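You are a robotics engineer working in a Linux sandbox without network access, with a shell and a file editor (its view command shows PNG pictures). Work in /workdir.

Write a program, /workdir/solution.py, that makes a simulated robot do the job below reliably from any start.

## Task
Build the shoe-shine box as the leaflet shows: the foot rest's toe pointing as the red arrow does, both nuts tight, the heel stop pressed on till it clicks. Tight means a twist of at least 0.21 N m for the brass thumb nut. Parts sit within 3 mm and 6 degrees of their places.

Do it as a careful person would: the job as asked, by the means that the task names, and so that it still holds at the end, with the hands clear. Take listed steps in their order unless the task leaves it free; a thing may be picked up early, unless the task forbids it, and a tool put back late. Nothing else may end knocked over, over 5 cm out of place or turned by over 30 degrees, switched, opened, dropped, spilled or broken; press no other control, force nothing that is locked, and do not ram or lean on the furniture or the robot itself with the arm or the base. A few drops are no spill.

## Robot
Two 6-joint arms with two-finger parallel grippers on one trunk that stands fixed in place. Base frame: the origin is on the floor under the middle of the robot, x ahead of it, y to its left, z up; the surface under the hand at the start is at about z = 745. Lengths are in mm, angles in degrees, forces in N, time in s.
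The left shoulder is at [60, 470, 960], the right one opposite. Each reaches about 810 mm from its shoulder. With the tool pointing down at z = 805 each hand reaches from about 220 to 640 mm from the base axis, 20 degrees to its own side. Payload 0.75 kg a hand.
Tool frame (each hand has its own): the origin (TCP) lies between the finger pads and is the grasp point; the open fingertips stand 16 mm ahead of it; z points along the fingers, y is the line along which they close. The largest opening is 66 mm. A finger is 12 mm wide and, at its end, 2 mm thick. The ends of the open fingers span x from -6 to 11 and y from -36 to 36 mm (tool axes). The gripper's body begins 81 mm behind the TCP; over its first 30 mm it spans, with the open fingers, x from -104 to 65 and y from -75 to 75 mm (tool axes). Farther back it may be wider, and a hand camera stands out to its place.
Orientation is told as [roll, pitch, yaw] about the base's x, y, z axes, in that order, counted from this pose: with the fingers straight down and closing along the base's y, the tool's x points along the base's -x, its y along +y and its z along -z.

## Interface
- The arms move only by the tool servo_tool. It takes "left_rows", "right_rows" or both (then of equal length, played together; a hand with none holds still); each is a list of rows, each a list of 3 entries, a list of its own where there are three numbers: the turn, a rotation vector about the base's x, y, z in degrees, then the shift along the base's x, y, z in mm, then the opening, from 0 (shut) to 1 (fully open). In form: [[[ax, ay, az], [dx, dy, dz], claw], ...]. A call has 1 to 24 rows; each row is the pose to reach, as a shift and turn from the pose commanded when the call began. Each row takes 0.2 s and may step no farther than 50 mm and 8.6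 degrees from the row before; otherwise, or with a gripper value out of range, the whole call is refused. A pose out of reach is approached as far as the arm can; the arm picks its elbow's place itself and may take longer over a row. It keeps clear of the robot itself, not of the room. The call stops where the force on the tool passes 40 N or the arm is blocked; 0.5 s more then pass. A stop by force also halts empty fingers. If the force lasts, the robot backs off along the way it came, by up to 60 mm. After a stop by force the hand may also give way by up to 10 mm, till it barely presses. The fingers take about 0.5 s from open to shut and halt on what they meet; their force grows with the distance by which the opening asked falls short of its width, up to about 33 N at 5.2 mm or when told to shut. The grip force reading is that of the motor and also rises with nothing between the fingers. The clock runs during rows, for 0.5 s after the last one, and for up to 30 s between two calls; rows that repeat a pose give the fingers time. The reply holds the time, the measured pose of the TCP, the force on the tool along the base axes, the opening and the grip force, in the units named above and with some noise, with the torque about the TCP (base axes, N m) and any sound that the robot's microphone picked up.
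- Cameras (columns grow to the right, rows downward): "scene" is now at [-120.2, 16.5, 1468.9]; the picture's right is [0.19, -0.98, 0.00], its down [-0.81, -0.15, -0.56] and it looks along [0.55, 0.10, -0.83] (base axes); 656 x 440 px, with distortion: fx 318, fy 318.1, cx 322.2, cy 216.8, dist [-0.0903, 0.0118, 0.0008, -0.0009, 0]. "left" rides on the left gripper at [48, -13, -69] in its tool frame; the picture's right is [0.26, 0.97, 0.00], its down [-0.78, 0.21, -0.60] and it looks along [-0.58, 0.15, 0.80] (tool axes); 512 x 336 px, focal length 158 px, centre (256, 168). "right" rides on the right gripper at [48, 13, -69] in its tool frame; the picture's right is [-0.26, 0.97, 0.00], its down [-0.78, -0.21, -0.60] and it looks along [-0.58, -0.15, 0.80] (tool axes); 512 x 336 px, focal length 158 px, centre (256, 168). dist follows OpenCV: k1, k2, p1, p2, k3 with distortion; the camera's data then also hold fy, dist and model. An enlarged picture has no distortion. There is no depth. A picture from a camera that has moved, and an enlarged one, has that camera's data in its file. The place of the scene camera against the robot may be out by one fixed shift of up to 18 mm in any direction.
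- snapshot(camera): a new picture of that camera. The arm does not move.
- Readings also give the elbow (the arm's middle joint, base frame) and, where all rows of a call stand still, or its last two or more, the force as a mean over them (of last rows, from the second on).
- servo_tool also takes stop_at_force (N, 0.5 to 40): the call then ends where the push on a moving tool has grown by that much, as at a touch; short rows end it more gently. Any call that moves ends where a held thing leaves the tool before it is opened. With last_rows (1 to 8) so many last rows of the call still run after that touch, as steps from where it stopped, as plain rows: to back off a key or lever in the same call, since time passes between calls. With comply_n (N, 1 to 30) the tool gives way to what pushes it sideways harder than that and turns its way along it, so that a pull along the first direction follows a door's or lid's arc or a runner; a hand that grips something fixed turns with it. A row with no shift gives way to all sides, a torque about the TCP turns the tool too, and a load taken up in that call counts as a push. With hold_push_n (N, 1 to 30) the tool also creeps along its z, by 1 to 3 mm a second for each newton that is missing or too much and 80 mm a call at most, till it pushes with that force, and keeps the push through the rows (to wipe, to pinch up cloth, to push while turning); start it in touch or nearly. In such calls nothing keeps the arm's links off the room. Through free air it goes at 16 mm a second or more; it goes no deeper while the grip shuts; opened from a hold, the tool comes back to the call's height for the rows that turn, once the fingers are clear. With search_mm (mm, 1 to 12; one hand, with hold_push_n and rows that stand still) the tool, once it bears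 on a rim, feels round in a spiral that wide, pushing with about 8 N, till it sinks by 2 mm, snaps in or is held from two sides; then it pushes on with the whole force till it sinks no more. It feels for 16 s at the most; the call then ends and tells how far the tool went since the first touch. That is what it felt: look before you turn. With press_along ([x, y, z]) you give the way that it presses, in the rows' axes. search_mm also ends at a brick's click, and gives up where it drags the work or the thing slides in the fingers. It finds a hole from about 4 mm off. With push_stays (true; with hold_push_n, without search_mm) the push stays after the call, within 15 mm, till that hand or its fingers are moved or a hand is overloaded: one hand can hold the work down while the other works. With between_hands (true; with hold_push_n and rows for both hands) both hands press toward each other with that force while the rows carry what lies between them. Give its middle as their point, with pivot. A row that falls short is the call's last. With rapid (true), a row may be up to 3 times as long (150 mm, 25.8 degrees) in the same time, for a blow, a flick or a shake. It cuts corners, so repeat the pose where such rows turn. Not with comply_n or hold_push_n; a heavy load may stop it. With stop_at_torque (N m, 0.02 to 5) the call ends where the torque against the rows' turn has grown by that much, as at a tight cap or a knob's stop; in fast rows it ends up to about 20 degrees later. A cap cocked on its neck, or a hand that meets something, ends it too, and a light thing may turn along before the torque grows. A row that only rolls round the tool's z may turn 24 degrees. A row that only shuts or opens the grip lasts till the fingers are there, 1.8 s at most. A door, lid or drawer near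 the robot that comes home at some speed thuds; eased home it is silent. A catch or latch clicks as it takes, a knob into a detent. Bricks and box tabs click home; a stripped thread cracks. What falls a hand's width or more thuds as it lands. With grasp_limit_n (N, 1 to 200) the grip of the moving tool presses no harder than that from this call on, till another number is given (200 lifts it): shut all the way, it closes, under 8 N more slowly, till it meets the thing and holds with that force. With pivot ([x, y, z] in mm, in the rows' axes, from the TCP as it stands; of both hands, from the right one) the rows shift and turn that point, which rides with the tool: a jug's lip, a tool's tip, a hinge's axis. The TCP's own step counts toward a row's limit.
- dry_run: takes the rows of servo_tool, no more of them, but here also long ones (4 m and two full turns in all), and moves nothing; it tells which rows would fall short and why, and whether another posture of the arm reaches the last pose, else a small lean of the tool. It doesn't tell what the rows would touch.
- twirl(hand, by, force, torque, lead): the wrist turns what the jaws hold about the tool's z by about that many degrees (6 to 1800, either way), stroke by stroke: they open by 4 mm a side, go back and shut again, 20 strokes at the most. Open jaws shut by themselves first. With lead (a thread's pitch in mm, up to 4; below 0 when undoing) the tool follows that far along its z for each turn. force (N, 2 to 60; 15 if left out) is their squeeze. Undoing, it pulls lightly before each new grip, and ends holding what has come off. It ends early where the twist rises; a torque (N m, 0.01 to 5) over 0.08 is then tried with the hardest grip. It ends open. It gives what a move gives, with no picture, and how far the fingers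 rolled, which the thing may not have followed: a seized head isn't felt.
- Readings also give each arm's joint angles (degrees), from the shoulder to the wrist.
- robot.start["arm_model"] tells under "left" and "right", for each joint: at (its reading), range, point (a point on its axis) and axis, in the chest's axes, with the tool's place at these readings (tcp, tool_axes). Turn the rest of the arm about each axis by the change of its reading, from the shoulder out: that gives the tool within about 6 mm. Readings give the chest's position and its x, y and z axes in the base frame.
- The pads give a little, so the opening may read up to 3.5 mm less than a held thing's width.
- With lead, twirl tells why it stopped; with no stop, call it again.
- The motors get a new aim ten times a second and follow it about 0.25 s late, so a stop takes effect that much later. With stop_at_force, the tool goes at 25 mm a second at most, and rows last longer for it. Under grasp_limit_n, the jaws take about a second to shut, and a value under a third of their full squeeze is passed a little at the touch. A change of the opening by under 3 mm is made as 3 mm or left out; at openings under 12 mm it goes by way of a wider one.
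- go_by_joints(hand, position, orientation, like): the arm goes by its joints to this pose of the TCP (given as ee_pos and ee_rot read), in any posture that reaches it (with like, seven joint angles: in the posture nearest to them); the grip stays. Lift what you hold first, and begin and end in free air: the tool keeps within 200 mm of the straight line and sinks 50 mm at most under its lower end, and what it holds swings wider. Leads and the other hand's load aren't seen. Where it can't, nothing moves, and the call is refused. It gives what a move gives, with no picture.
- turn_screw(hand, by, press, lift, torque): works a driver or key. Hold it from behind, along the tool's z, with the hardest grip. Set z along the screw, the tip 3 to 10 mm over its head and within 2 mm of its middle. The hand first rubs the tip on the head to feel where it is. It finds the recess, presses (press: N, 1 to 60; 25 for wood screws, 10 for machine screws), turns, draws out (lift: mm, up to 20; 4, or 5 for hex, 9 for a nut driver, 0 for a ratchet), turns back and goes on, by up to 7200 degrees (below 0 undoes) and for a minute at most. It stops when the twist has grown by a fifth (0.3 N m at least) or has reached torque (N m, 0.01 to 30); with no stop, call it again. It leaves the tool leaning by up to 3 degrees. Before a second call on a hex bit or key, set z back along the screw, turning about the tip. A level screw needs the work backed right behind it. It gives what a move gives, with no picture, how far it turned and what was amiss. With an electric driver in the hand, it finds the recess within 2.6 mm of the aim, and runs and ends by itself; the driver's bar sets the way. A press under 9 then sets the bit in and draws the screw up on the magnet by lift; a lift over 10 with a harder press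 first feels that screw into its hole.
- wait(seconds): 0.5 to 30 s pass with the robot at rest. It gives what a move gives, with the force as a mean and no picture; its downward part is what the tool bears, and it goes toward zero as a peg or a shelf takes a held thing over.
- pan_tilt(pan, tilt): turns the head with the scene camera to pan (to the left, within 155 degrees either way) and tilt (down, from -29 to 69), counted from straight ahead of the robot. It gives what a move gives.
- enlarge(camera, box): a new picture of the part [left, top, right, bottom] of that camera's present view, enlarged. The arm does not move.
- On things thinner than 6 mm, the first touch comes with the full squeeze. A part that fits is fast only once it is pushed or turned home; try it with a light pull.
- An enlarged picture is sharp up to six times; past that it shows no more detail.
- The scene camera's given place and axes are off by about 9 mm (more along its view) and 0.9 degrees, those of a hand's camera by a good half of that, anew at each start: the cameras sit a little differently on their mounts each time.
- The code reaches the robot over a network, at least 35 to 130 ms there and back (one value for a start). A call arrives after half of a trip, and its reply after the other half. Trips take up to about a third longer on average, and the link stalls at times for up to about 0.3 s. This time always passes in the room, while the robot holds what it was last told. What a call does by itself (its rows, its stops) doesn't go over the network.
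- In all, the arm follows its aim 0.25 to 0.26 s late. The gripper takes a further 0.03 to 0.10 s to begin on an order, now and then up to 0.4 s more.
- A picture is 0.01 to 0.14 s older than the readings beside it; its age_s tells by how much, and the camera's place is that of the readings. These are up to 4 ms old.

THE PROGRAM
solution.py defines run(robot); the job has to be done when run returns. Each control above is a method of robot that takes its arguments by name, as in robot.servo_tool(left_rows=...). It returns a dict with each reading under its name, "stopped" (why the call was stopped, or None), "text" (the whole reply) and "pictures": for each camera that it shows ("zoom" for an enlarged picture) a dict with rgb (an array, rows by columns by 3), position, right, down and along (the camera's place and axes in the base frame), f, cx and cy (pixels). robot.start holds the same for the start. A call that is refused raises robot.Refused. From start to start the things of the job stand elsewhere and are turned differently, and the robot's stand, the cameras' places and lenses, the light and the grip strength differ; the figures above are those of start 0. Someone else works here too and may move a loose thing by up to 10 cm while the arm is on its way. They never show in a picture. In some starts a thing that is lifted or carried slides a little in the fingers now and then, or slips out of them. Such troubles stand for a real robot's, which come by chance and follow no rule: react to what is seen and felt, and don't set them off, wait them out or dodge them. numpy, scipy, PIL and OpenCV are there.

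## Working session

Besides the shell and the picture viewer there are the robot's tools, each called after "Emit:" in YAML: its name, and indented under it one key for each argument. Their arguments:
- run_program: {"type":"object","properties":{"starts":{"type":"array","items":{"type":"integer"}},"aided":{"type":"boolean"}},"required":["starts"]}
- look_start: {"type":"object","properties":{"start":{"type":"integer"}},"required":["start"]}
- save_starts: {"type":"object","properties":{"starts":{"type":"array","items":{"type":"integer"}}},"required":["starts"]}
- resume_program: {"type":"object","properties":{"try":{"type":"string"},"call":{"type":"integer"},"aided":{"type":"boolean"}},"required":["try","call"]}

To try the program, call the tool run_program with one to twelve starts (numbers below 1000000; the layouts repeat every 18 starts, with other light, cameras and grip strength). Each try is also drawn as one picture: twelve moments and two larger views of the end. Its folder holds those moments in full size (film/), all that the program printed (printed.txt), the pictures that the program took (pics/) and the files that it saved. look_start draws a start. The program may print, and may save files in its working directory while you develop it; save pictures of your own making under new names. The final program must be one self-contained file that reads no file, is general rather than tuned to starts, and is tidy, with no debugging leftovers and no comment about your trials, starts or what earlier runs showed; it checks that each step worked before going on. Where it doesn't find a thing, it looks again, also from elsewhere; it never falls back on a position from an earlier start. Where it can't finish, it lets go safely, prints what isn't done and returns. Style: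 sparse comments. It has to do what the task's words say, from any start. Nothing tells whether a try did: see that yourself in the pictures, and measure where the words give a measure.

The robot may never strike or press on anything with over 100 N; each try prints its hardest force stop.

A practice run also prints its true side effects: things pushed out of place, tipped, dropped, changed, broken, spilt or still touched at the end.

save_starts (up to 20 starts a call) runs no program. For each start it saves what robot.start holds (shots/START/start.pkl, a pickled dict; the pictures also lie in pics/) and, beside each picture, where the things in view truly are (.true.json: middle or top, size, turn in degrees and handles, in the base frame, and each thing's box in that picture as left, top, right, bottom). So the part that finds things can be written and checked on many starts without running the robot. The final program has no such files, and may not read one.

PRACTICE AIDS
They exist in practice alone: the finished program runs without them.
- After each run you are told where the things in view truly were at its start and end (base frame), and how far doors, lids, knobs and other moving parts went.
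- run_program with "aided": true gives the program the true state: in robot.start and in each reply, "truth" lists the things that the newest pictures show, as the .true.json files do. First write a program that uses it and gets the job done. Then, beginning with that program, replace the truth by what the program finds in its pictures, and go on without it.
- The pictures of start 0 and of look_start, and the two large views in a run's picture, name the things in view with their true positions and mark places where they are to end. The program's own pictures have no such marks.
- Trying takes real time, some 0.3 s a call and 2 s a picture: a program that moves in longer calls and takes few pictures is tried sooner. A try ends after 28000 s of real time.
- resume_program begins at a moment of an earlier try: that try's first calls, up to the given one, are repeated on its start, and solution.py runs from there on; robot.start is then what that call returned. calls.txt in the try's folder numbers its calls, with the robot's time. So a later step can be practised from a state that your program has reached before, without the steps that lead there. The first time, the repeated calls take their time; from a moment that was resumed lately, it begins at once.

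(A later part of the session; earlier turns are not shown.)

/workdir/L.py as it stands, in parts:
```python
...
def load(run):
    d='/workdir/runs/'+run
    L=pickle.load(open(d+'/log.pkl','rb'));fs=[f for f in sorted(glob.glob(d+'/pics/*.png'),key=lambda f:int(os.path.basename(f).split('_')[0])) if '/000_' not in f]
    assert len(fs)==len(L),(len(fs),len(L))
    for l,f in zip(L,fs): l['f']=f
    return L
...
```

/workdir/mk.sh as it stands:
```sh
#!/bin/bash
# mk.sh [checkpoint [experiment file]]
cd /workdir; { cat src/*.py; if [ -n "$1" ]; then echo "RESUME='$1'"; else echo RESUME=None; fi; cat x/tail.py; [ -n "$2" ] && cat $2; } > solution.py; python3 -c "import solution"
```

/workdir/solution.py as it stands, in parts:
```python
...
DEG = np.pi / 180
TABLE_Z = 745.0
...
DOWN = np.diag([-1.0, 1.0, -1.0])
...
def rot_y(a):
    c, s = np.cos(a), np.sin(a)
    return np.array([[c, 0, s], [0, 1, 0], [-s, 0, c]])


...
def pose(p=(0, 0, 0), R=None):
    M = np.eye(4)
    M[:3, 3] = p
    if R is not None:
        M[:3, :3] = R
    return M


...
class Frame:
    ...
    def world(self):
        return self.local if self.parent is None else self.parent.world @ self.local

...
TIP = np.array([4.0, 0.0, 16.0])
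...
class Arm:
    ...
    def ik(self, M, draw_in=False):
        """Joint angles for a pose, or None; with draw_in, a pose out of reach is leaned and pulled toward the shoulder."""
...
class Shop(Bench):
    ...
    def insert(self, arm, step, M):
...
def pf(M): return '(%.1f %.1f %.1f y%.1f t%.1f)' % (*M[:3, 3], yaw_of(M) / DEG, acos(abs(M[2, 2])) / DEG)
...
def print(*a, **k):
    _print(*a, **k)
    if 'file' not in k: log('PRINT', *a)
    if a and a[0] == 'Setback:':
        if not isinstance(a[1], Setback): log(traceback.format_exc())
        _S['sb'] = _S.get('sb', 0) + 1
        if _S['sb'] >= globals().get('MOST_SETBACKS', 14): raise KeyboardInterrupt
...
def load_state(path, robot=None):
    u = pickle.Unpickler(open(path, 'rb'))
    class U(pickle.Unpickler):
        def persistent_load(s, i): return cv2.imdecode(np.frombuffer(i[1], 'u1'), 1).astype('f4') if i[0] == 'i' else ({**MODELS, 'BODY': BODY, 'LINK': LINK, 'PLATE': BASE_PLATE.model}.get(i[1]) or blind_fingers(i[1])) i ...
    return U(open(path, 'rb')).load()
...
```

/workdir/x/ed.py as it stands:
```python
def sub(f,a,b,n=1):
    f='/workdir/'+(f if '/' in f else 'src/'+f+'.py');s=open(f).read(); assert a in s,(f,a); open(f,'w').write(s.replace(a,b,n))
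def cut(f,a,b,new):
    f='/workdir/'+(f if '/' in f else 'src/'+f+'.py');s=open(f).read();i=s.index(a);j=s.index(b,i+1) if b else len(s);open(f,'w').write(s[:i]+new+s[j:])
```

```bash
cd /workdir; sed -n 714,908p runs/027_start134/log.txt | cut -c1-200
```

```text
 629      PLACED rail [-0.2 -1.4 0.7 0.1 0.8 -0.0] 0.67
 629    fit#359 rail:0.67/728 | rail[0.0 0.0 -0.0 0.0 0.0 0.0]
 629    fit#360 rail:0.63/730 | rail[-0.1 -0.9 0.5 0.1 0.1 -0.0]
 629  CK
 629  approach R bridge(657.4 -114.7 744.8 y0.7 t0.0) g(-21.8 0.0 20.6 y0.0 t36.0) t1181 c361
 630   inspect R bridge(657.4 -114.7 744.8 y0.7 t0.0) t1192 c361
 631    fit#361 brid:0.37/216 | brid[0.3 -1.5 -0.5 0.0 -0.0 -0.0]
 631    fit#362 brid:0.37/215 | T[-0.1 0.0 -0.3 -0.0 -0.1 -0.0] brid[0.2 -0.0 -0.0 0.0 0.0 0.0]
 632    lose bridge(657.4 -114.7 744.8 y0.7 t0.0) t1192 c363
 632  PRINT Setback: the bridge is not where it was
 632  recover t1192 c363
 632   resurvey t1192 c363
 632    park L t1192 c363
 634    park R t1201 c363
 642    fit#363 floo:0.67/137 divi:0.18/165 side:0.50/287 side:0.32/245 rail:0.57/259 rail:0.68/205 post:0.76/63 post:0.47/91 post:0.54/114 | floo[-2.7 -3.0 1.4 -0.1 0.1 0.2]
 642    fit#364 rack:0.59/268 | rack[-1.5 -3.1 0.1 -0.0 0.0 -0.3]
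 642    fit#365 foot:0.30/228 | foot[0.1 -1.3 0.1 -0.0 -0.0 0.2]
 642    fit#366 pill:0.60/86 | pill[1.2 0.0 0.0 -0.0 0.0 -3.3]
 642    fit#367 pill:0.59/94 | pill[-0.1 0.1 -0.0 -0.0 0.0 0.5]
 642    fit#368 nut:0.74/106 | nut[1.0 -1.5 0.0 -0.0 -0.0 -1.3]
 642    fit#369 nut:0.74/96 | nut[2.0 -1.4 0.0 -0.0 -0.0 -0.6]
 642    fit#370 heel:0.29/60 | heel[-0.0 -0.0 0.0 0.0 -0.0 0.4]
 642    search t1209 c373
 645  CK
 645  approach R bridge(670.6 -114.7 744.8 y0.7 t0.0) g(-21.8 0.0 20.6 y0.0 t36.0) t1227 c379
 646   inspect R bridge(670.6 -114.7 744.8 y0.7 t0.0) t1236 c379
 647    fit#371 brid:0.33/189 | brid[2.4 -1.4 -0.2 0.0 -0.0 -0.1]
 647    fit#372 brid:0.32/190 | T[0.1 0.0 -0.2 0.0 0.1 -0.0] brid[0.9 -0.0 -0.0 0.0 -0.0 0.0]
 648    lose bridge(670.6 -114.7 744.8 y0.7 t0.0) t1236 c381
 648  PRINT Setback: the bridge is not where it was
 648  recover t1236 c381
 648   resurvey t1236 c381
 648    park L t1236 c381
 648    park R t1236 c381
 656    fit#373 floo:0.66/137 divi:0.19/165 side:0.51/287 side:0.32/245 rail:0.57/259 rail:0.68/204 post:0.76/63 post:0.46/91 post:0.55/114 | floo[-2.7 -3.0 1.4 -0.1 0.1 0.2]
 656    fit#374 rack:0.59/268 | rack[-1.6 -2.9 0.1 -0.0 0.0 -0.3]
 656    fit#375 foot:0.29/228 | foot[0.2 -1.1 0.1 -0.0 -0.0 0.2]
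 656    fit#376 pill:0.60/86 | pill[1.1 0.1 0.0 -0.0 0.0 -3.4]
 656    fit#377 pill:0.60/95 | pill[-0.2 0.1 -0.0 -0.0 0.0 0.6]
 656    fit#378 nut:0.76/106 | nut[1.0 -1.5 0.0 -0.0 -0.0 1.8]
 656    fit#379 nut:0.75/96 | nut[2.0 -1.3 0.0 -0.0 -0.0 -1.6]
 656    search t1246 c391
 659  CK
 659  approach R bridge(670.0 -115.1 744.8 y0.7 t0.0) g(-21.8 0.0 20.6 y0.0 t36.0) t1263 c397
 660   inspect R bridge(670.0 -115.1 744.8 y0.7 t0.0) t1272 c397
 661    fit#380 brid:0.40/191 | brid[-0.2 -0.9 -0.4 0.0 -0.0 -0.0]
 661    fit#381 brid:0.41/187 | T[-0.4 0.0 -0.3 0.0 -0.1 -0.0] brid[-0.4 -0.0 -0.1 0.0 0.0 0.0]
 661    -> True
 661   -> True
 661  pick R bridge(669.4 -116.1 744.4 y0.7 t0.0) g(-21.8 0.0 20.6 y0.0 t36.0) t1272 c398
 663     mv miss [-1.4  -0.44 -0.97] [-0.19  0.27  0.09] F [-6.8 -4.9  3.3] w 53.3
 667   fit#382 brid:0.34/194 | brid[0.1 -0.3 1.8 0.1 -0.6 -0.2]
 667   fit#383 brid:0.33/198 | brid[-9.8 -0.2 1.0 -0.2 -0.0 -0.3]
 667   fit#384 brid:0.33/211 | brid[-16.3 -0.2 1.3 0.4 -0.2 -0.3]
 667  put R (525.0 -100.0 745.0 y75.0 t0.0) t1280 c398
 670   fit#385 brid:0.12/189 | brid[0.2 -0.7 -0.7 -0.2 0.9 -0.5]
 670   fit#386 brid:0.45/167 | brid[-2.5 -0.7 -0.9 1.1 7.2 -0.4]
 670   fit#387 brid:0.46/184 | brid[-15.7 -0.5 0.6 -0.7 7.2 -0.2]
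 671     mv miss [2.   4.09 7.66] [ 0.59 -0.43  0.02] F [-5.1 -1.4  8. ] w 39.2
 672     mv miss [ 4.18  7.5  17.52] [ 1.45 -1.06 -0.22] F [-5.4 -2.7 19. ] w 39.2
 672   let_go R t1291 c399
 675  CK
 675  approach R bridge(529.6 -92.3 745.0 y74.8 t0.0) g(2.7 0.0 20.9 y0.0 t6.0) t1295 c399
 676   inspect R bridge(529.6 -92.3 745.0 y74.8 t0.0) t1298 c399
 677    fit#388 brid:0.33/286 | brid[1.4 -4.4 0.4 -0.0 -0.0 1.6]
 677    fit#389 brid:0.35/289 | T[0.4 -0.2 3.6 -0.1 -0.2 -0.0] brid[0.1 1.0 0.4 -0.0 0.0 -0.2]
 678    -> False
 678   -> False
 678  CK
 678  approach R bridge(547.2 -37.6 745.4 y76.6 t0.0) g(-8.5 -0.0 17.8 y180.0 t24.0) t1298 c402
 680   inspect R bridge(547.2 -37.6 745.4 y76.6 t0.0) t1309 c402
 681    fit#390 brid:0.34/265 | brid[-1.9 2.3 0.9 0.0 0.0 -1.7]
 681    fit#391 brid:0.38/269 | T[-1.5 -0.0 3.5 -0.1 0.6 -0.0] brid[-0.6 -0.0 0.4 0.0 0.1 -0.3]
 682    -> False
 682   -> False
 682  CK
 682  approach R bridge(519.8 -131.0 745.5 y75.0 t0.0) g(4.0 0.0 20.5 y0.0 t0.0) t1309 c404
 684   inspect R bridge(519.8 -131.0 745.5 y75.0 t0.0) t1320 c405
 685    fit#392 brid:0.49/273 | brid[1.7 -3.2 0.2 -0.0 0.0 0.8]
 685    fit#393 brid:0.50/285 | T[-0.0 -0.3 3.5 -0.3 -1.1 -0.0] brid[-0.2 1.1 0.4 -0.0 0.1 -0.4]
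 685    -> True
 685   -> True
 685  pick R bridge(522.2 -130.2 746.1 y75.4 t0.1) g(4.0 0.0 20.5 y0.0 t0.0) t1320 c405
 687     mv miss [ 0.47 -0.46 -0.56] [-0.2   0.04 -0.24] F [-2.  -0.6 -1.5] w 52.2
 688     mv miss [-0.08  0.21 -0.63] [ 0.12 -0.09 -0.13] F [-1.9 -1.5  1.2] w 52.2
 692   fit#394 brid:0.56/280 | brid[-1.8 -0.4 8.1 -2.3 4.7 -0.8]
 692  insert R bridge (0.0 0.0 119.0 y0.0 t0.0) t1328 c405
 697   fit#395 brid:0.71/241 | brid[-0.6 -0.0 1.1 2.0 0.5 0.2]
 700   fit#396 floo:0.41/114 divi:0.21/234 side:0.24/162 side:0.38/92 rail:0.52/120 rail:0.62/345 post:0.43/121 post:0.67/100 | T[4.2 -3.2 -0.8 -0.1 -0.1 -0.0]
 700   fit#397 floo:0.57/136 divi:0.23/157 side:0.52/281 end :0.31/35 rail:0.52/234 rail:0.54/237 post:0.70/52 post:0.06/38 post:0.49/119 | T[-1.1 4.0 -1.6 0.1 -0.1 0.1]
 700   fit#398 floo:0.55/211 divi:0.24/448 side:0.35/586 side:0.40/371 end :0.40/56 brid:0.55/737 rail:0.54/343 rail:0.61/596 post:0.71/51 post:0.26/66 post:0.46/240 post:0.67/111 | T[-2.3 1.4 1.5 0.3
 700     off [3.6 3.0 8.5 2.5 1.0 0.0]
 700   thread_in R (0.0 0.0 119.0 y0.0 t0.0) . t1340 c412
 704    fit#399 floo:0.51/76 divi:0.22/179 side:0.25/163 side:0.35/93 rail:0.53/100 rail:0.58/322 post:0.33/32 post:0.42/122 post:0.66/100 | T[4.1 -2.2 -0.3 -0.2 -0.1 -0.0]
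 704    fit#400 floo:0.60/121 divi:0.24/137 side:0.53/284 side:0.30/49 end :0.29/35 rail:0.57/201 rail:0.58/226 post:0.68/50 post:0.46/110 | T[-0.4 1.9 -0.4 -0.0 -0.1 0.1]
 704    fit#401 floo:0.55/193 divi:0.23/385 side:0.37/538 side:0.32/272 end :0.37/56 brid:0.57/727 rail:0.56/302 rail:0.59/590 post:0.67/48 post:0.25/50 post:0.45/237 post:0.68/110 | T[-1.9 1.1 1.7 -0
 704      off [0.4 -1.0 -6.5 0.1 0.4 0.1]
 704   seat R (0.0 0.0 119.0 y0.0 t0.0) t1352 c417
 705      mv miss [ 1.06  0.98 11.16] [ 0.22 -0.28 -0.09] F [-4.5 -7.9 19.8] w 39.2
 708    fit#402 floo:0.47/103 divi:0.26/172 side:0.25/149 side:0.45/84 rail:0.54/79 rail:0.59/329 post:0.51/31 post:0.33/33 post:0.44/110 post:0.69/142 | T[3.5 -2.5 -0.2 -0.3 -0.1 -0.0]
 708    fit#403 floo:0.55/136 divi:0.25/141 side:0.55/302 side:0.16/76 end :0.26/32 rail:0.53/196 rail:0.56/233 post:0.69/67 post:0.48/144 | T[-0.1 0.6 0.3 -0.1 -0.1 0.1]
 708    fit#404 floo:0.50/246 divi:0.25/405 side:0.40/552 side:0.27/315 end :0.38/51 brid:0.56/725 rail:0.53/275 rail:0.59/618 post:0.63/95 post:0.33/34 post:0.45/253 post:0.69/157 | T[-1.3 0.6 1.6 -0
 708      off [0.4 -1.1 8.6 0.2 0.1 0.1]
 712    fit#405 floo:0.47/105 divi:0.23/172 side:0.23/151 side:0.36/84 rail:0.50/78 rail:0.57/327 post:0.50/31 post:0.35/34 post:0.42/110 post:0.69/144 | T[3.3 -2.3 -0.1 -0.3 -0.1 -0.0]
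 712    fit#406 floo:0.56/138 divi:0.25/134 side:0.55/289 side:0.14/58 end :0.30/31 rail:0.54/192 rail:0.58/233 post:0.69/64 post:0.46/141 | T[1.0 1.2 0.2 -0.0 -0.2 0.0]
 712    fit#407 floo:0.51/248 divi:0.25/395 side:0.39/542 side:0.25/292 end :0.37/50 brid:0.58/711 rail:0.53/267 rail:0.59/610 post:0.64/100 post:0.34/36 post:0.44/251 post:0.69/154 | T[-0.9 0.7 1.5 -
 712      off [0.5 -0.9 8.6 -0.2 0.1 0.1]
 712   let_go R floor(301.5 -109.4 745.0 y90.6 t0.1) t1369 c430
 715   verify R bridge(302.3 -108.9 872.5 y90.8 t0.2) bridge (0.0 0.0 119.0 y0.0 t0.0) t1380 c430
 718    fit#408 floo:0.47/98 divi:0.24/174 side:0.25/149 side:0.41/84 rail:0.54/135 rail:0.59/330 post:0.28/57 post:0.44/109 post:0.69/141 | T[3.2 -1.8 0.3 -0.3 -0.1 -0.1]
 718    fit#409 floo:0.53/136 divi:0.19/149 side:0.54/290 side:0.17/117 end :0.33/32 rail:0.53/202 rail:0.55/235 post:0.69/63 post:0.47/140 | T[0.6 -0.2 1.0 -0.1 -0.1 0.0]
 718    fit#410 floo:0.49/249 divi:0.23/440 side:0.37/611 side:0.29/441 end :0.45/50 brid:0.54/785 rail:0.54/333 rail:0.60/660 post:0.64/115 post:0.29/59 post:0.46/250 post:0.56/198 | T[-1.0 0.3 1.6 0
 718      PLACED bridge [0.4 -1.0 8.8 1.0 0.1 0.1] 0.54
 718    fit#411 brid:0.54/785 | brid[-0.0 0.0 0.0 0.0 0.0 -0.0]
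 718    fit#412 brid:0.15/771 | brid[-0.1 0.0 -0.1 -0.1 0.1 0.1]
 718     NOT ACCEPTED
 718  CK
 718  approach R bridge(302.5 -109.1 872.8 y90.7 t1.0) g(4.0 0.0 20.5 y0.0 t0.0) t1380 c438
 719   inspect R bridge(302.5 -109.1 872.8 y90.7 t1.0) t1390 c438
 720    fit#413 divi:0.25/123 side:0.20/175 side:0.29/230 brid:0.58/147 rail:0.66/94 post:0.10/44 | floo[-0.4 -0.6 1.7 0.0 -0.0 0.0]
 720    fit#414 divi:0.25/120 side:0.20/173 side:0.30/229 brid:0.59/151 rail:0.66/93 post:0.10/44 | T[-0.0 0.1 0.3 0.1 -0.0 0.0] floo[-0.0 -0.3 0.0 0.0 0.0 0.0] brid[-0.5 0.1 -0.1 -0.7 -0.2 -0.1]
 720    -> True
 720   -> True
 720  pick R bridge(303.2 -110.1 874.5 y90.7 t0.3) g(4.0 0.0 20.5 y0.0 t0.0) t1390 c440
 722     mv miss [0.8  1.41 0.38] [ 0.13 -0.17 -0.02] F [0.8 0.1 1. ] w 52.5
 726   fit#415 brid:0.63/249 | brid[-1.0 -0.1 -1.3 -0.0 0.3 0.0]
 726  insert R bridge (0.0 0.0 119.0 y0.0 t0.0) t1399 c440
 728   fit#416 brid:0.69/253 | brid[-0.0 -0.1 -0.1 -0.3 -0.1 0.0]
 731   fit#417 floo:0.53/117 divi:0.21/238 side:0.24/168 side:0.41/94 rail:0.54/139 rail:0.61/318 post:0.41/126 post:0.63/92 | T[1.1 -0.9 1.0 -0.3 -0.1 -0.2]
 731   fit#418 floo:0.58/128 divi:0.19/143 side:0.49/282 end :0.31/36 rail:0.56/250 rail:0.58/235 post:0.70/47 post:0.19/38 post:0.50/108 | T[2.7 0.8 -0.6 0.1 -0.2 0.1]
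 731   fit#419 floo:0.54/236 divi:0.21/460 side:0.34/599 side:0.43/236 end :0.42/60 brid:0.56/793 rail:0.55/383 rail:0.61/590 post:0.67/45 post:0.26/67 post:0.45/235 post:0.64/102 | T[-0.8 -0.2 0.8 0.
 731     off [1.1 0.1 9.0 0.0 0.3 0.3]
 731   thread_in R (0.0 0.0 119.0 y0.0 t0.0) . t1400 c446
 735    fit#420 floo:0.53/76 divi:0.21/188 side:0.25/168 side:0.41/94 rail:0.55/127 rail:0.58/295 post:0.32/44 post:0.41/126 post:0.66/90 | T[1.2 -0.8 1.0 -0.3 -0.1 -0.1]
 735    fit#421 floo:0.56/120 divi:0.18/133 side:0.52/281 side:0.33/45 end :0.30/35 rail:0.56/219 rail:0.58/214 post:0.68/47 post:0.49/112 | T[2.3 -0.7 -0.2 -0.0 -0.2 -0.0]
 735    fit#422 floo:0.55/197 divi:0.21/413 side:0.36/592 side:0.41/229 end :0.37/58 brid:0.55/788 rail:0.56/346 rail:0.59/567 post:0.68/48 post:0.23/65 post:0.45/234 post:0.63/105 | T[-0.6 -0.9 0.0 -
 735      off [-0.2 -0.9 -4.2 0.3 0.3 -0.0]
 735   seat R (0.0 0.0 119.0 y0.0 t0.0) t1412 c453
 736      mv miss [ 1.22  0.49 11.53] [ 0.23 -0.27 -0.  ] F [-2.5 -5.8 20. ] w 39.6
 739    fit#423 floo:0.44/101 divi:0.25/176 side:0.27/151 side:0.44/86 rail:0.54/90 rail:0.60/333 post:0.36/44 post:0.42/112 post:0.68/138 | T[1.2 -1.5 0.1 -0.4 -0.1 -0.1]
 739    fit#424 floo:0.56/148 divi:0.23/143 side:0.54/290 side:0.12/90 end :0.34/34 rail:0.54/217 rail:0.54/214 post:0.75/62 post:0.48/133 | T[2.5 2.2 -1.1 0.2 -0.2 0.0]
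 739    fit#425 floo:0.50/257 divi:0.24/423 side:0.37/563 side:0.31/380 end :0.39/53 brid:0.54/781 rail:0.53/311 rail:0.60/615 post:0.62/81 post:0.34/47 post:0.46/250 post:0.64/156 | T[-0.5 0.1 0.1 0.
 739      off [0.4 -0.9 8.7 -0.1 0.1 0.0]
 743    fit#426 floo:0.44/97 divi:0.24/172 side:0.26/149 side:0.44/89 rail:0.52/91 rail:0.60/341 post:0.35/45 post:0.43/112 post:0.70/139 | T[1.1 -2.1 0.1 -0.3 -0.1 -0.1]
 743    fit#427 floo:0.52/141 divi:0.20/144 side:0.53/288 side:0.17/91 end :0.28/31 rail:0.54/207 rail:0.56/213 post:0.66/64 post:0.47/138 | T[2.1 -1.2 -0.3 -0.1 -0.2 -0.0]
 743    fit#428 floo:0.49/244 divi:0.23/417 side:0.38/565 side:0.30/329 end :0.33/51 brid:0.54/767 rail:0.53/295 rail:0.60/608 post:0.61/87 post:0.34/45 post:0.45/252 post:0.66/160 | T[-0.4 -0.0 0.0 -
 743      off [0.4 -0.8 8.8 -0.4 0.1 0.1]
 743   let_go R floor(302.1 -110.1 746.8 y90.7 t0.0) t1432 c467
 746   verify R bridge(302.9 -109.6 874.5 y90.7 t0.5) bridge (0.0 0.0 119.0 y0.0 t0.0) t1442 c467
 749    fit#429 floo:0.47/95 divi:0.21/174 side:0.24/151 side:0.35/86 rail:0.52/142 rail:0.59/330 post:0.28/55 post:0.42/113 post:0.69/139 | T[1.0 -1.6 0.3 -0.3 -0.0 -0.1]
 749    fit#430 floo:0.52/138 divi:0.21/140 side:0.53/289 side:0.20/138 end :0.28/32 rail:0.56/219 rail:0.56/234 post:0.67/64 post:0.26/32 post:0.48/140 | T[2.0 -2.2 0.1 -0.2 -0.2 0.0]
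 749    fit#431 floo:0.50/243 divi:0.22/429 side:0.35/609 side:0.30/468 end :0.41/51 brid:0.53/782 rail:0.54/359 rail:0.60/668 post:0.57/122 post:0.26/103 post:0.45/254 post:0.54/208 | T[-0.8 -0.0 -0.
 749      PLACED bridge [0.5 -0.9 9.0 0.9 0.2 0.1] 0.53
 749    fit#432 brid:0.53/783 | brid[0.0 0.0 -0.0 0.0 -0.0 -0.0]
 749    fit#433 brid:0.14/766 | brid[0.1 -0.4 0.0 0.0 0.1 0.3]
 749     NOT ACCEPTED
 749  CK
 749  approach R bridge(302.8 -109.8 874.8 y90.7 t0.9) g(4.0 0.0 20.5 y0.0 t0.0) t1442 c474
 750   inspect R bridge(302.8 -109.8 874.8 y90.7 t0.9) t1451 c474
 751    fit#434 divi:0.22/121 side:0.19/173 side:0.30/232 brid:0.59/153 rail:0.69/97 post:0.12/49 | floo[0.1 -0.0 0.2 0.0 -0.0 0.1]
 751    fit#435 divi:0.23/122 side:0.19/171 side:0.31/231 brid:0.62/152 rail:0.69/94 post:0.12/49 | T[0.1 0.1 -0.0 0.1 -0.1 -0.0] floo[0.3 -0.2 -0.0 0.0 0.0 -0.0] brid[-0.5 0.0 -0.3 -0.5 -0.3 0.0]
 751    -> True
 751   -> True
 751  pick R bridge(303.1 -109.9 874.8 y90.8 t0.4) g(4.0 0.0 20.5 y0.0 t0.0) t1451 c476
 753     mv miss [-1.    1.69  0.15] [-0.04  0.21  0.16] F [-0.2  0.4  1.3] w 52.5
 757   fit#436 brid:0.62/253 | brid[-0.1 -0.2 -0.8 -0.1 -0.2 -0.1]
 757  insert R bridge (0.0 0.0 119.0 y0.0 t0.0) t1460 c476
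 759   fit#437 brid:0.65/254 | brid[0.0 -0.1 -0.0 -0.2 -0.0 0.0]
 762   fit#438 floo:0.57/117 divi:0.21/240 side:0.24/167 side:0.42/94 rail:0.53/140 rail:0.60/315 post:0.43/128 post:0.66/88 | T[0.9 -0.9 0.9 -0.3 -0.0 -0.2]
 762   fit#439 floo:0.58/128 divi:0.19/144 side:0.49/281 end :0.32/36 rail:0.55/252 rail:0.58/233 post:0.69/47 post:0.22/39 post:0.49/112 | T[2.9 0.4 -0.9 0.1 -0.2 0.1]
 762   fit#440 floo:0.56/238 divi:0.20/465 side:0.32/601 side:0.36/239 end :0.40/59 brid:0.48/792 rail:0.54/392 rail:0.60/587 post:0.70/46 post:0.27/63 post:0.46/235 post:0.64/99 | T[-0.6 -0.3 -0.2 -0
 762     off [1.7 -0.1 9.6 0.3 0.1 0.1]
 762   thread_in R (0.0 0.0 119.0 y0.0 t0.0) . t1461 c482
 766    fit#441 floo:0.53/75 divi:0.23/188 side:0.24/166 side:0.43/96 rail:0.55/121 rail:0.57/292 post:0.37/42 post:0.43/127 post:0.66/91 | T[1.0 -0.8 0.9 -0.2 -0.0 -0.2]
 766    fit#442 floo:0.58/119 divi:0.21/132 side:0.52/281 side:0.21/44 end :0.32/35 rail:0.56/222 rail:0.57/208 post:0.67/48 post:0.50/109 | T[2.6 -0.3 -0.7 0.0 -0.2 0.0]
 766    fit#443 floo:0.55/192 divi:0.21/407 side:0.34/594 side:0.34/274 end :0.37/57 brid:0.52/788 rail:0.56/344 rail:0.58/553 post:0.66/47 post:0.30/65 post:0.47/232 post:0.63/107 | T[-0.4 -0.1 -0.4 
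 766      off [0.3 -0.7 -5.5 -0.2 0.0 0.2]
 766   seat R (0.0 0.0 119.0 y0.0 t0.0) t1472 c487
 767      mv miss [ 0.8   0.39 11.61] [ 0.55 -0.24 -0.09] F [-3.  -6.9 20.5] w 39.6
 770    fit#444 floo:0.45/100 divi:0.25/172 side:0.26/150 side:0.41/86 rail:0.54/90 rail:0.59/338 post:0.33/42 post:0.44/112 post:0.69/140 | T[0.6 -1.9 -0.1 -0.3 -0.0 -0.1]
 770    fit#445 floo:0.54/140 divi:0.20/142 side:0.52/289 side:0.12/89 end :0.29/31 rail:0.52/218 rail:0.54/212 post:0.70/64 post:0.49/133 | T[2.5 0.1 -0.8 0.1 -0.2 0.0]
 770    fit#446 floo:0.49/242 divi:0.23/414 side:0.36/568 side:0.30/380 end :0.37/51 brid:0.54/781 rail:0.53/311 rail:0.60/605 post:0.60/86 post:0.32/46 post:0.46/245 post:0.65/162 | T[-0.5 0.2 -0.4 0
 770      off [0.4 -0.6 8.8 -0.1 0.1 -0.0]
 774    fit#447 floo:0.44/98 divi:0.23/171 side:0.24/150 side:0.37/86 rail:0.52/91 rail:0.58/337 post:0.37/42 post:0.42/113 post:0.67/138 | T[0.7 -2.0 0.0 -0.3 -0.0 -0.1]
 774    fit#448 floo:0.56/139 divi:0.22/142 side:0.54/288 side:0.11/88 end :0.29/31 rail:0.54/214 rail:0.54/213 post:0.69/64 post:0.48/138 | T[2.5 0.5 -1.1 0.1 -0.2 0.1]
 774    fit#449 floo:0.49/244 divi:0.23/419 side:0.37/555 side:0.32/362 end :0.39/51 brid:0.55/777 rail:0.53/306 rail:0.60/609 post:0.62/88 post:0.38/44 post:0.45/251 post:0.63/160 | T[-0.3 0.4 -0.3 -
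 774      off [0.4 -0.8 8.7 -0.3 0.1 -0.0]
 774   let_go R floor(301.8 -110.0 747.0 y90.7 t0.0) t1490 c501
 777   verify R bridge(302.1 -110.2 874.8 y90.6 t0.3) bridge (0.0 0.0 119.0 y0.0 t0.0) t1501 c501
 780    fit#450 floo:0.41/93 divi:0.21/167 side:0.28/151 side:0.37/86 rail:0.52/142 rail:0.59/331 post:0.28/58 post:0.43/113 post:0.70/140 | T[0.5 -1.8 0.2 -0.3 0.0 -0.2]
 780    fit#451 floo:0.49/138 divi:0.22/140 side:0.54/288 side:0.23/140 end :0.25/31 rail:0.51/232 rail:0.57/234 post:0.63/63 post:0.30/40 post:0.46/139 | T[2.4 -2.7 -0.2 -0.2 -0.2 0.0]
 780    fit#452 floo:0.49/276 divi:0.22/422 side:0.37/613 side:0.29/470 end :0.39/48 brid:0.54/775 rail:0.52/378 rail:0.62/658 post:0.58/123 post:0.28/123 post:0.45/252 post:0.51/216 | T[-0.3 0.4 -0.2
 780      PLACED bridge [0.2 -0.7 0.7 0.8 0.2 -0.1] 0.54
 780    fit#453 brid:0.54/773 | brid[0.0 -0.0 -0.0 0.0 -0.0 0.0]
 780    fit#454 brid:0.53/771 | brid[0.1 -0.6 0.4 0.3 0.1 -0.0]
```

```bash
cd /workdir; for r in runs/027_start* runs/020_start* runs/018_start*; do echo "== $r"; awk '/insert . (rail|bridge)/{p=1; printf "\n%s %s: ", $3,$4} /verify/{p=0} p&&/ off /{match($0,/\[.*\]/); split(substr($0,RSTART+1,RLENGTH-2),a," "); printf "(%s,%s,%s) ", a[1],a[2],a[3]} p&&/thread_in/{printf "T "} p&&/seat/{printf "S "} p&&/mv miss/{match($0,/F \[.*\] w/); printf "[%s] ", substr($0,RSTART+3,RLENGTH-6)}' $r/log.txt; echo; done 2>/dev/null | sed 's/  */ /g'
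```

```text
== runs/027_start109

R rail: (-0.4,-0.1,8.3) T (0.2,-1.0,-4.7) [0.1 0.5 0.9] (-0.3,-0.2,6.9) T (-0.1,-0.8,-4.1) S [ 0.1 -2.1 11.1] (-0.1,-0.1,0.8) 
R rail: (-1.6,-1.2,8.7) T (-0.4,-1.9,-0.0) (-0.2,-0.4,-3.2) [-0.2 0.4 2.1] (0.2,-0.4,6.7) T (-0.4,-0.8,-2.5) S [ 0.3 -0.3 7.1] (0.5,-0.9,0.6) 
R bridge: (2.1,-0.0,8.0) T (-0.3,-0.3,-5.0) S [ 0.3 0.8 10.4] (1.2,-0.0,0.6) 
== runs/027_start119

R rail: (1.2,0.5,8.1) T (1.0,-1.5,-4.5) [1. 0.3 1. ] (0.1,-0.6,6.1) T (0.1,-1.0,-5.0) S [-0.6 -1.9 9.2] (0.2,-0.8,0.6) 
R rail: (-0.6,3.2,3.9) T (0.3,-0.8,-2.3) [ 0.1 -0.1 1.4] (0.1,-0.1,6.2) T (-0.2,-0.3,-3.1) S [-0.2 -1.5 5.2] (0.5,-0.4,0.7) 
R bridge: [-6.2 -3.3 0.5] [ 5.8 2.7 -2. ] 
R bridge: (-0.6,-1.7,8.4) T (-0.9,0.5,-3.6) S [-3. -4.9 19.2] (-1.0,-0.3,8.7) (-1.1,0.0,8.7) 
R bridge: (1.5,0.0,7.2) T (-1.0,0.9,-2.7) (1.0,-0.1,-5.3) S [-0.1 -2.4 8.3] (-0.4,0.0,0.5) 
== runs/027_start121

R rail: (2.7,0.7,7.4) T (0.4,-0.2,-4.7) [1. 0.1 0.5] (-0.3,-0.1,5.1) T (0.5,-0.8,-4.8) S [-1.2 -1.8 13.1] (-0.0,-0.2,0.7) 
R rail: (-0.8,2.9,5.8) T (0.4,0.1,-2.8) [-2.1 -1.7 6.9] (0.6,0.3,10.4) T (0.3,-0.5,10.2) (1.0,0.2,-1.9) (0.5,0.1,-3.9) S [-2.1 -6.6 4.8] (1.0,0.4,0.8) 
R bridge: (-2.1,-0.3,8.5) T (-0.7,1.3,-3.3) S [-0.1 -0.8 9.8] (-0.9,0.0,0.8) 
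== runs/027_start134

R rail: (3.8,0.2,9.3) T (6.1,-2.6,-0.1) (-0.2,0.4,-3.9) [-5.6 -3.5 13.2] (0.8,-1.0,10.8) T (0.4,-0.1,1.2) (-0.0,0.0,-4.9) S [-6.3 -6.5 14.3] (0.0,-0.7,0.6) 
R rail: (3.4,0.4,7.4) T (-0.4,-0.3,-5.2) [ 0.6 0.8 10.5] (0.0,-1.4,10.8) T (-0.9,-0.9,-2.4) S [ 0.4 -3.2 7. ] (-0.2,-0.9,1.9) (-0.6,-1.0,1.9) 
R bridge: (3.6,3.0,8.5) T (0.4,-1.0,-6.5) S [-4.5 -7.9 19.8] (0.4,-1.1,8.6) (0.5,-0.9,8.6) 
R bridge: (1.1,0.1,9.0) T (-0.2,-0.9,-4.2) S [-2.5 -5.8 20. ] (0.4,-0.9,8.7) (0.4,-0.8,8.8) 
R bridge: (1.7,-0.1,9.6) T (0.3,-0.7,-5.5) S [-3. -6.9 20.5] (0.4,-0.6,8.8) (0.4,-0.8,8.7) 
== runs/020_start0

R rail: (1.8,1.1,9.2) T (0.4,-1.1,-4.0) [1.4 0.5 0.5] (-0.4,-0.3,6.9) T (0.1,-0.8,-3.8) S [-2.4 -1.2 14.8] (0.9,-0.5,0.8) 
R rail: (1.6,1.6,9.0) T (-0.5,-1.0,-5.1) [0.9 0.7 0.6] (-0.0,-0.7,4.6) T (-0.6,-0.1,-3.3) S [ 0. -0.2 10.3] (0.3,-0.9,0.3) 
R bridge: (0.4,-1.3,7.1) T (0.5,0.0,-4.1) S [ 1. 0.6 11.5] (-0.3,0.2,0.3) 
== runs/020_start4

R rail: (0.6,0.9,8.1) T (0.0,-0.8,-4.6) [0.5 0. 1. ] (0.1,-0.9,6.2) T (-0.1,-0.8,-4.2) S [-1.6 -1.6 12.5] (0.2,-0.0,0.8) 
R rail: (0.8,4.3,5.7) T (1.8,-2.2,-0.3) (-0.5,-0.6,-3.4) [ 0.4 -0.1 8.6] (0.3,-1.7,10.5) T (-0.0,-1.5,-1.3) (-0.0,-1.1,-2.5) (0.1,-0.2,-2.0) (0.2,-0.9,-4.1) S [ 0.1 -1.2 7.8] (0.2,-1.0,1.0) 
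R bridge: (2.2,1.7,8.2) T (2.6,-0.0,-0.6) (-0.5,-0.4,-3.8) S [-2.2 -3.8 18.1] (0.6,0.1,8.7) (0.5,-0.6,8.4) (0.6,-0.7,8.4) 
R bridge: (0.2,-1.1,7.8) T (-0.7,-0.7,-3.9) (0.1,-0.4,-9.2) S [-0.1 -0.5 10.7] (0.4,0.0,0.3) 
== runs/020_start5

R rail: (0.3,1.9,5.0) T (1.0,-1.2,-3.7) [0.1 0.3 1.5] (1.0,0.2,5.7) T (0.3,-0.4,-5.4) S [-0.9 -1.5 9.6] (-0.1,0.3,0.8) 
R rail: (1.8,5.8,7.2) T (0.3,-0.1,-2.2) [ 0.6 1.2 11.2] (1.1,-0.7,11.0) T (1.1,-0.9,11.1) (0.8,-0.4,-3.6) S [0.6 0.1 9.3] (0.8,-0.3,0.3) 
R bridge: (-0.4,0.1,5.7) T (-0.3,0.4,-5.5) S [ 0.6 -1.3 8.3] (-0.5,-0.4,0.5) 
== runs/020_start8

== runs/018_start0

== runs/018_start14

== runs/018_start4

== runs/018_start5

== runs/018_start8
```

```bash
cd /workdir; sed -n 626,760p runs/027_start119/log.txt | cut -c1-170 | grep -v "fit#.*floo.*divi"
```

```text
 524      PLACED rail [0.4 -0.9 0.6 0.2 0.2 -0.0] 0.76
 524    fit#329 rail:0.76/764 | rail[0.0 0.0 0.0 0.0 -0.0 -0.0]
 524    fit#330 rail:0.77/748 | rail[0.3 -0.6 0.4 0.2 0.1 -0.1]
 524  CK
 524  PRINT Setback: no rail can be taken
 524  recover t928 c260
 524   resurvey t928 c260
 524    park L t928 c260
 526    park R t940 c260
 533    fit#332 rack:0.69/265 | rack[-1.6 -2.6 -0.1 0.0 0.1 -0.1]
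 533    fit#333 brid:0.62/286 | brid[-0.0 0.1 -0.1 0.0 0.0 0.1]
 533    fit#334 foot:0.89/248 | foot[-0.2 0.1 0.1 -0.0 -0.0 0.0]
 533    fit#335 rail:0.91/197 | rail[0.2 0.0 0.0 -0.0 0.0 0.0]
 533    fit#336 pill:0.79/102 | pill[-0.1 0.1 -0.0 -0.0 -0.0 -0.9]
 533    fit#337 pill:0.76/94 | pill[0.9 0.2 -0.0 0.0 0.0 -1.0]
 533    fit#338 nut:0.84/100 | nut[0.0 0.1 0.0 -0.0 -0.0 -1.8]
 533    fit#339 nut:0.78/100 | nut[0.7 1.0 -0.0 0.0 -0.0 1.7]
 533    fit#340 heel:0.87/48 | heel[0.1 0.1 0.0 0.0 -0.0 0.5]
 533    search t945 c263
 533  CK
 533  lose rail(773.5 -455.4 745.0 y166.9 t0.0) t945 c264
 533  PRINT Setback: no rail can be taken
 533  recover t945 c264
 533   resurvey t945 c264
 533    park L t945 c264
 533    park R t945 c264
 539    fit#342 rack:0.68/265 | rack[-1.6 -2.5 -0.0 0.0 0.1 -0.1]
 539    fit#343 brid:0.62/287 | brid[-0.1 0.1 -0.1 0.0 -0.0 0.1]
 539    fit#344 foot:0.90/248 | foot[-0.2 0.1 0.1 -0.0 -0.0 0.0]
 539    fit#345 pill:0.82/100 | pill[-0.1 0.1 -0.0 -0.0 -0.0 1.3]
 539    fit#346 pill:0.76/96 | pill[0.7 0.2 -0.0 0.0 0.0 -1.2]
 539    fit#347 nut:0.84/100 | nut[0.0 0.0 0.0 -0.0 -0.0 -1.3]
 539    fit#348 nut:0.79/100 | nut[0.7 1.0 0.0 0.0 -0.0 1.5]
 539    fit#349 heel:0.87/48 | heel[0.1 0.1 0.0 0.0 -0.0 0.4]
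 539    search t945 c268
 539  CK
 539  rake rail(766.4 -485.4 744.9 y166.7 t0.0) . t945 c269
 539   approach R rail(766.4 -485.4 744.9 y166.7 t0.0) g(-18.1 65.1 21.6 y-173.3 t42.0) t945 c269
 540    inspect R rail(766.4 -485.4 744.9 y166.7 t0.0) t961 c270
 541     fit#350 rail:0.41/245 | rail[1.4 -2.0 -0.7 -0.0 -0.0 0.3]
 541     fit#351 rail:0.43/241 | T[-0.4 -0.8 -0.7 0.1 0.1 -0.1] rail[-0.5 -3.3 -0.1 -0.0 0.0 0.1]
 542     -> False
 542    -> False
 542  CK
 542  PRINT Setback: no rail can be taken
 542  recover t961 c272
 542   resurvey t961 c272
 542    park L t961 c272
 542    park R t961 c272
 549    fit#353 rack:0.69/265 | rack[-1.6 -2.5 -0.0 0.0 0.1 -0.1]
 549    fit#354 brid:0.62/287 | brid[-0.1 0.1 -0.1 0.0 0.0 0.0]
 549    fit#355 foot:0.90/249 | foot[-0.2 0.1 0.1 -0.0 -0.0 0.0]
 549    fit#356 rail:0.91/197 | rail[-2.5 0.6 0.1 0.0 0.0 0.0]
 549    fit#357 pill:0.81/100 | pill[-0.1 0.2 -0.0 -0.0 -0.0 1.0]
 549    fit#358 pill:0.76/96 | pill[0.8 0.2 -0.0 0.0 0.0 -1.3]
 549    fit#359 nut:0.83/100 | nut[0.1 0.0 -0.0 -0.0 -0.0 -0.7]
 549    fit#360 nut:0.80/100 | nut[0.7 1.0 -0.0 0.0 -0.0 2.0]
 549    fit#361 heel:0.87/48 | heel[0.1 0.1 0.0 0.0 -0.0 0.3]
 549    search t969 c275
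 549  CK
 549  lose rail(772.4 -454.9 743.8 y166.9 t0.0) t969 c276
 549  PRINT Setback: no rail can be taken
 549  recover t969 c276
 549   resurvey t969 c276
 549    park L t969 c276
 549    park R t969 c276
 555    fit#363 rack:0.68/264 | rack[-1.6 -2.3 0.0 0.0 0.1 -0.2]
 555    fit#364 brid:0.63/286 | brid[-0.1 0.1 -0.1 0.0 0.0 0.1]
 555    fit#365 foot:0.89/249 | foot[-0.2 0.1 0.1 -0.0 -0.0 0.0]
 555    fit#366 pill:0.80/102 | pill[-0.1 0.1 -0.0 -0.0 -0.0 -1.0]
 555    fit#367 pill:0.76/96 | pill[0.7 0.2 -0.0 0.0 0.0 -1.5]
 555    fit#368 nut:0.83/100 | nut[0.0 0.1 0.0 -0.0 -0.0 -2.0]
 555    fit#369 nut:0.79/100 | nut[0.7 1.0 -0.0 -0.0 -0.0 1.9]
 555    fit#370 heel:0.87/48 | heel[0.0 0.1 0.0 0.0 -0.0 0.5]
 555    search t969 c279
 555  CK
 555  rake rail(768.5 -477.3 744.9 y166.6 t0.0) . t969 c281
 555   approach R rail(768.5 -477.3 744.9 y166.6 t0.0) g(-20.1 64.6 21.6 y-172.6 t42.0) t969 c281
 556    inspect R rail(768.5 -477.3 744.9 y166.6 t0.0) t983 c281
 557     fit#371 rail:0.44/246 | rail[1.8 -3.6 -1.0 0.0 -0.0 0.4]
 557     fit#372 rail:0.47/245 | T[-0.4 -0.2 -0.7 -0.0 0.1 -0.0] rail[-0.6 -0.9 -0.1 -0.0 0.0 -0.0]
 557     -> True
 557    -> True
 559     mv miss [ 1.46 -0.24  3.31] [-0.05 -0.18 -0.09] F [-3.9  0.2  1.7] w 0.0
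 560     mv miss [1.26 0.46 2.02] [ 0.07 -0.36  0.06] F [1.8 0.5 2.6] w 0.0
 561     mv miss [1.36 0.36 1.92] [ 0.21 -0.39 -0.14] F [-1.3  0.9  4.2] w 0.0
 562     mv miss [-0.56 -0.16 -1.13] [ 0.18 -0.05  0.08] F [ 6.1 -0.4 -3.3] w 0.0
 563   resurvey t994 c281
 563    park L t994 c281
 563    park R t994 c281
 570    fit#374 rack:0.69/264 | rack[-1.6 -2.4 0.0 0.0 0.1 -0.2]
 570    fit#375 brid:0.63/287 | brid[-0.1 0.1 -0.1 0.0 0.0 0.1]
 570    fit#376 foot:0.90/249 | foot[-0.2 0.1 0.1 -0.0 -0.0 0.0]
 570    fit#377 pill:0.80/102 | pill[-0.1 0.1 -0.0 -0.0 -0.0 -0.9]
 570    fit#378 pill:0.75/96 | pill[0.7 0.2 -0.0 0.0 0.0 -1.2]
 570    fit#379 nut:0.83/100 | nut[0.0 0.1 0.0 -0.0 -0.0 -1.7]
 570    fit#380 nut:0.80/100 | nut[0.7 1.0 -0.0 0.0 -0.0 2.1]
 570    fit#381 heel:0.83/48 | heel[0.0 0.1 0.0 0.0 -0.0 0.4]
 570    search t999 c285
 570  CK
 570  rake rail(768.0 -455.8 745.0 y156.2 t0.0) . t999 c286
 570   approach R rail(768.0 -455.8 745.0 y156.2 t0.0) g(-22.4 59.1 22.3 y-160.2 t36.0) t999 c286
 571    inspect R rail(768.0 -455.8 745.0 y156.2 t0.0) t1010 c286
 572     fit#382 rail:0.73/258 | rail[0.6 -0.4 -1.1 0.0 0.0 -0.0]
 572     fit#383 rail:0.73/258 | T[-0.3 0.0 -0.5 0.1 0.1 -0.1] rail[-0.2 0.1 -0.1 -0.0 0.0 0.1]
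 572     -> True
 572    -> True
 574     mv miss [ 0.31 -0.79  0.74] [ 0.09  0.03 -0.15] F [-8.3  1.9  2.6] w 0.0
 575     mv miss [ 1.74 -0.09  2.97] [ 0.13 -0.65  0.  ] F [ 6.5  0.8 -0.6] w 0.0
 576   resurvey t1019 c287
 576    park L t1019 c287
 576    park R t1019 c287
 583    fit#385 rack:0.69/264 | rack[-1.6 -2.4 -0.0 0.0 0.1 -0.2]
 583    fit#386 brid:0.63/286 | brid[-0.1 0.1 -0.1 0.0 0.0 0.1]
 583    fit#387 foot:0.89/249 | foot[-0.2 0.1 0.1 -0.0 -0.0 0.0]
 583    fit#388 pill:0.80/102 | pill[-0.0 0.1 -0.0 -0.0 -0.0 -1.3]
 583    fit#389 pill:0.76/96 | pill[0.9 0.2 -0.0 0.0 0.0 -1.1]
 583    fit#390 nut:0.83/100 | nut[0.1 0.0 0.0 -0.0 -0.0 -1.3]
 583    fit#391 nut:0.79/100 | nut[0.7 1.0 0.0 0.0 -0.0 1.9]
 583    fit#392 heel:0.11/50 | heel[-1.6 -2.5 0.0 0.0 -0.0 11.5]
 583    search t1024 c290
 583  CK
 583  approach R rail(721.8 -473.5 745.0 y110.9 t0.0) g(0.0 1.2 21.1 y-90.0 t24.0) t1024 c291
 584   inspect R rail(721.8 -473.5 745.0 y110.9 t0.0) t1034 c291
 585    fit#393 rail:0.61/270 | rail[0.3 0.4 -0.6 0.0 0.0 -0.0]
 585    fit#394 rail:0.61/270 | T[-0.1 -0.0 -0.6 -0.0 0.0 0.0] rail[0.0 -0.4 -0.1 -0.0 0.0 0.0]
 585    -> True
 585   -> True
 585  pick R rail(721.7 -473.2 744.4 y110.9 t0.0) g(0.0 1.2 21.1 y-90.0 t24.0) t1034 c291
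```

```bash
cd /workdir; export OMP_NUM_THREADS=1 OPENBLAS_NUM_THREADS=1; cat > /tmp/t.py <<'E'
import sys; sys.path.insert(0,'/workdir')
from solution import *
import pickle
s=pickle.load(open('/workdir/shots/0/start.pkl','rb'))
for j in s['arm_model']['right']['joints'] if 'joints' in s['arm_model']['right'] else [s['arm_model']['right']]: print(j)
job,n,_=load_state('/workdir/runs/027_start119/ck/524.pkl')
arm=job.arms[1]; print(arm.offsets/DEG)
for z in (4,7,11,14,18):
    best=[]
    for tilt in range(0,70,4):
        r=500
        while True:
            p=np.array([60+r,-470,TABLE_Z+z]); R=rot_y(-tilt*DEG)@DOWN
            if arm.ik(pose(p-R@TIP,R)) is None: break
            r+=2
        best.append((tilt,r))
    print(z,best)
for t in job.things: print(t.kind,pf(t.world), np.hypot(*(t.world[:2,3]-arm.shoulder[:2])))
E
python3 /tmp/t.py
```

```text
{'at': [51.44, 14.22, 0.0, 73.27, 0.01, 93.8, 51.21], 'range': [[-175.0, 175.0], [-104.0, 70.0], [0.0, 0.0], [2.0, 178.0], [-175.0, 175.0], [-105.0, 126.0], [-175.0, 175.0]], 'point': [[60.0, -470.0, -48.1], [60.0, -470.0, 0.0], [60.0, -470.0, 0.0], [141.9, -367.2, 276.2], [266.5, -211.0, 284.9], [328.7, -132.9, 289.3], [327.2, -134.7, 184.6]], 'axis': [[0.0, 0.0, 1.0], [-0.782, 0.6233, 0.0], [0.0, 0.0, 0.0], [-0.782, 0.6233, 0.0], [0.6227, 0.7812, 0.0437], [-0.782, 0.6233, 0.0003], [-0.0143, -0.0175, -0.9997]], 'slides': [False, False, False, False, False, False, False], 'tcp': [326.0, -136.4, 89.6], 'tool_axes': [[-0.9999, -0.0031, 0.0135], [-0.0033, 0.9998, -0.0175], [-0.0135, -0.0175, -0.9998]]}
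[ 1.61  0.17 -0.13 -2.03 -2.66 -1.03]Traceback (most recent call last):
  File "/tmp/t.py", line 7, in <module>
    arm=job.arms[1]; print(arm.offsets/DEG)
                     ~~~~~^^^^^^^^^^^^^^^^^
  File "/workdir/solution.py", line 2296, in print
    if a and a[0] == 'Setback:':
             ^^^^^^^^^^^^^^^^^^
ValueError: The truth value of an array with more than one element is ambiguous. Use a.any() or a.all()
```

```bash
cd /workdir; export OMP_NUM_THREADS=1 OPENBLAS_NUM_THREADS=1; python3 - <<'E'
import sys; sys.path.insert(0,'x')
from ed import *
sub('x/tail.py',"if a and a[0] == 'Setback:':","if a and isinstance(a[0], str) and a[0] == 'Setback:':")
E
./mk.sh; cd /tmp; python3 /tmp/t.py | tail -n +2
```

```text
[ 1.61  0.17 -0.13 -2.03 -2.66 -1.03]
4 [(0, 596), (4, 610), (8, 626), (12, 640), (16, 654), (20, 668), (24, 680), (28, 692), (32, 500), (36, 500), (40, 500), (44, 500), (48, 500), (52, 500), (56, 500), (60, 500), (64, 500), (68, 500)]
7 [(0, 596), (4, 610), (8, 626), (12, 640), (16, 654), (20, 668), (24, 682), (28, 694), (32, 500), (36, 500), (40, 500), (44, 500), (48, 500), (52, 500), (56, 500), (60, 500), (64, 500), (68, 500)]
11 [(0, 596), (4, 612), (8, 626), (12, 640), (16, 656), (20, 668), (24, 682), (28, 694), (32, 500), (36, 500), (40, 500), (44, 500), (48, 500), (52, 500), (56, 500), (60, 500), (64, 500), (68, 500)]
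14 [(0, 596), (4, 612), (8, 626), (12, 642), (16, 656), (20, 670), (24, 682), (28, 694), (32, 500), (36, 500), (40, 500), (44, 500), (48, 500), (52, 500), (56, 500), (60, 500), (64, 500), (68, 500)]
18 [(0, 598), (4, 612), (8, 628), (12, 642), (16, 656), (20, 670), (24, 684), (28, 696), (32, 708), (36, 500), (40, 500), (44, 500), (48, 500), (52, 500), (56, 500), (60, 500), (64, 500), (68, 500)]
floor (298.5 -112.4 745.0 y-89.7 t0.0) 429.79666410475323
leaflet (740.3 -4.7 745.2 y1.0 t0.0) 824.2160667228437
rack (528.5 322.0 745.2 y-0.1 t0.1) 920.2009368132466
divider (298.4 -112.4 766.0 y-179.7 t0.0) 429.79212288954267
side wall (224.9 -112.8 766.0 y90.3 t0.0) 393.4873508843498
side wall (371.9 -112.1 766.0 y90.3 t0.0) 474.7786219302402
end wall (297.9 7.1 766.0 y-179.7 t0.0) 533.1064227037805
end wall (299.0 -231.9 766.0 y0.3 t0.0) 337.3434151082882
bridge (560.8 -216.4 745.0 y179.3 t0.0) 561.351644534788
foot rest (590.2 -322.6 745.1 y-0.8 t0.1) 550.2927332775427
rail (298.9 -224.4 850.0 y90.3 t0.0) 342.62908430056984
rail (773.5 -455.4 745.0 y166.9 t0.0) 713.607475791118
post (363.9 -0.1 752.0 y0.3 t0.0) 559.6143623530429
post (365.0 -224.1 752.0 y-89.7 t0.0) 391.7416108297155
post (233.0 -224.7 752.0 y-179.7 t0.0) 300.1324820165574
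post (231.9 -0.7 752.0 y90.3 t0.0) 499.78620382134574
pillar (415.5 -308.6 744.9 y-1.1 t0.0) 390.44990057463286
pillar (474.6 -73.8 745.0 y-0.1 t0.0) 573.4886682999065
nut (354.6 -420.9 745.0 y-1.5 t0.0) 298.6800266539127
nut (326.8 -324.2 745.0 y-45.7 t0.0) 304.08706143033504
heel stop (696.1 -475.3 745.0 y98.6 t0.0) 636.1138717732534
```

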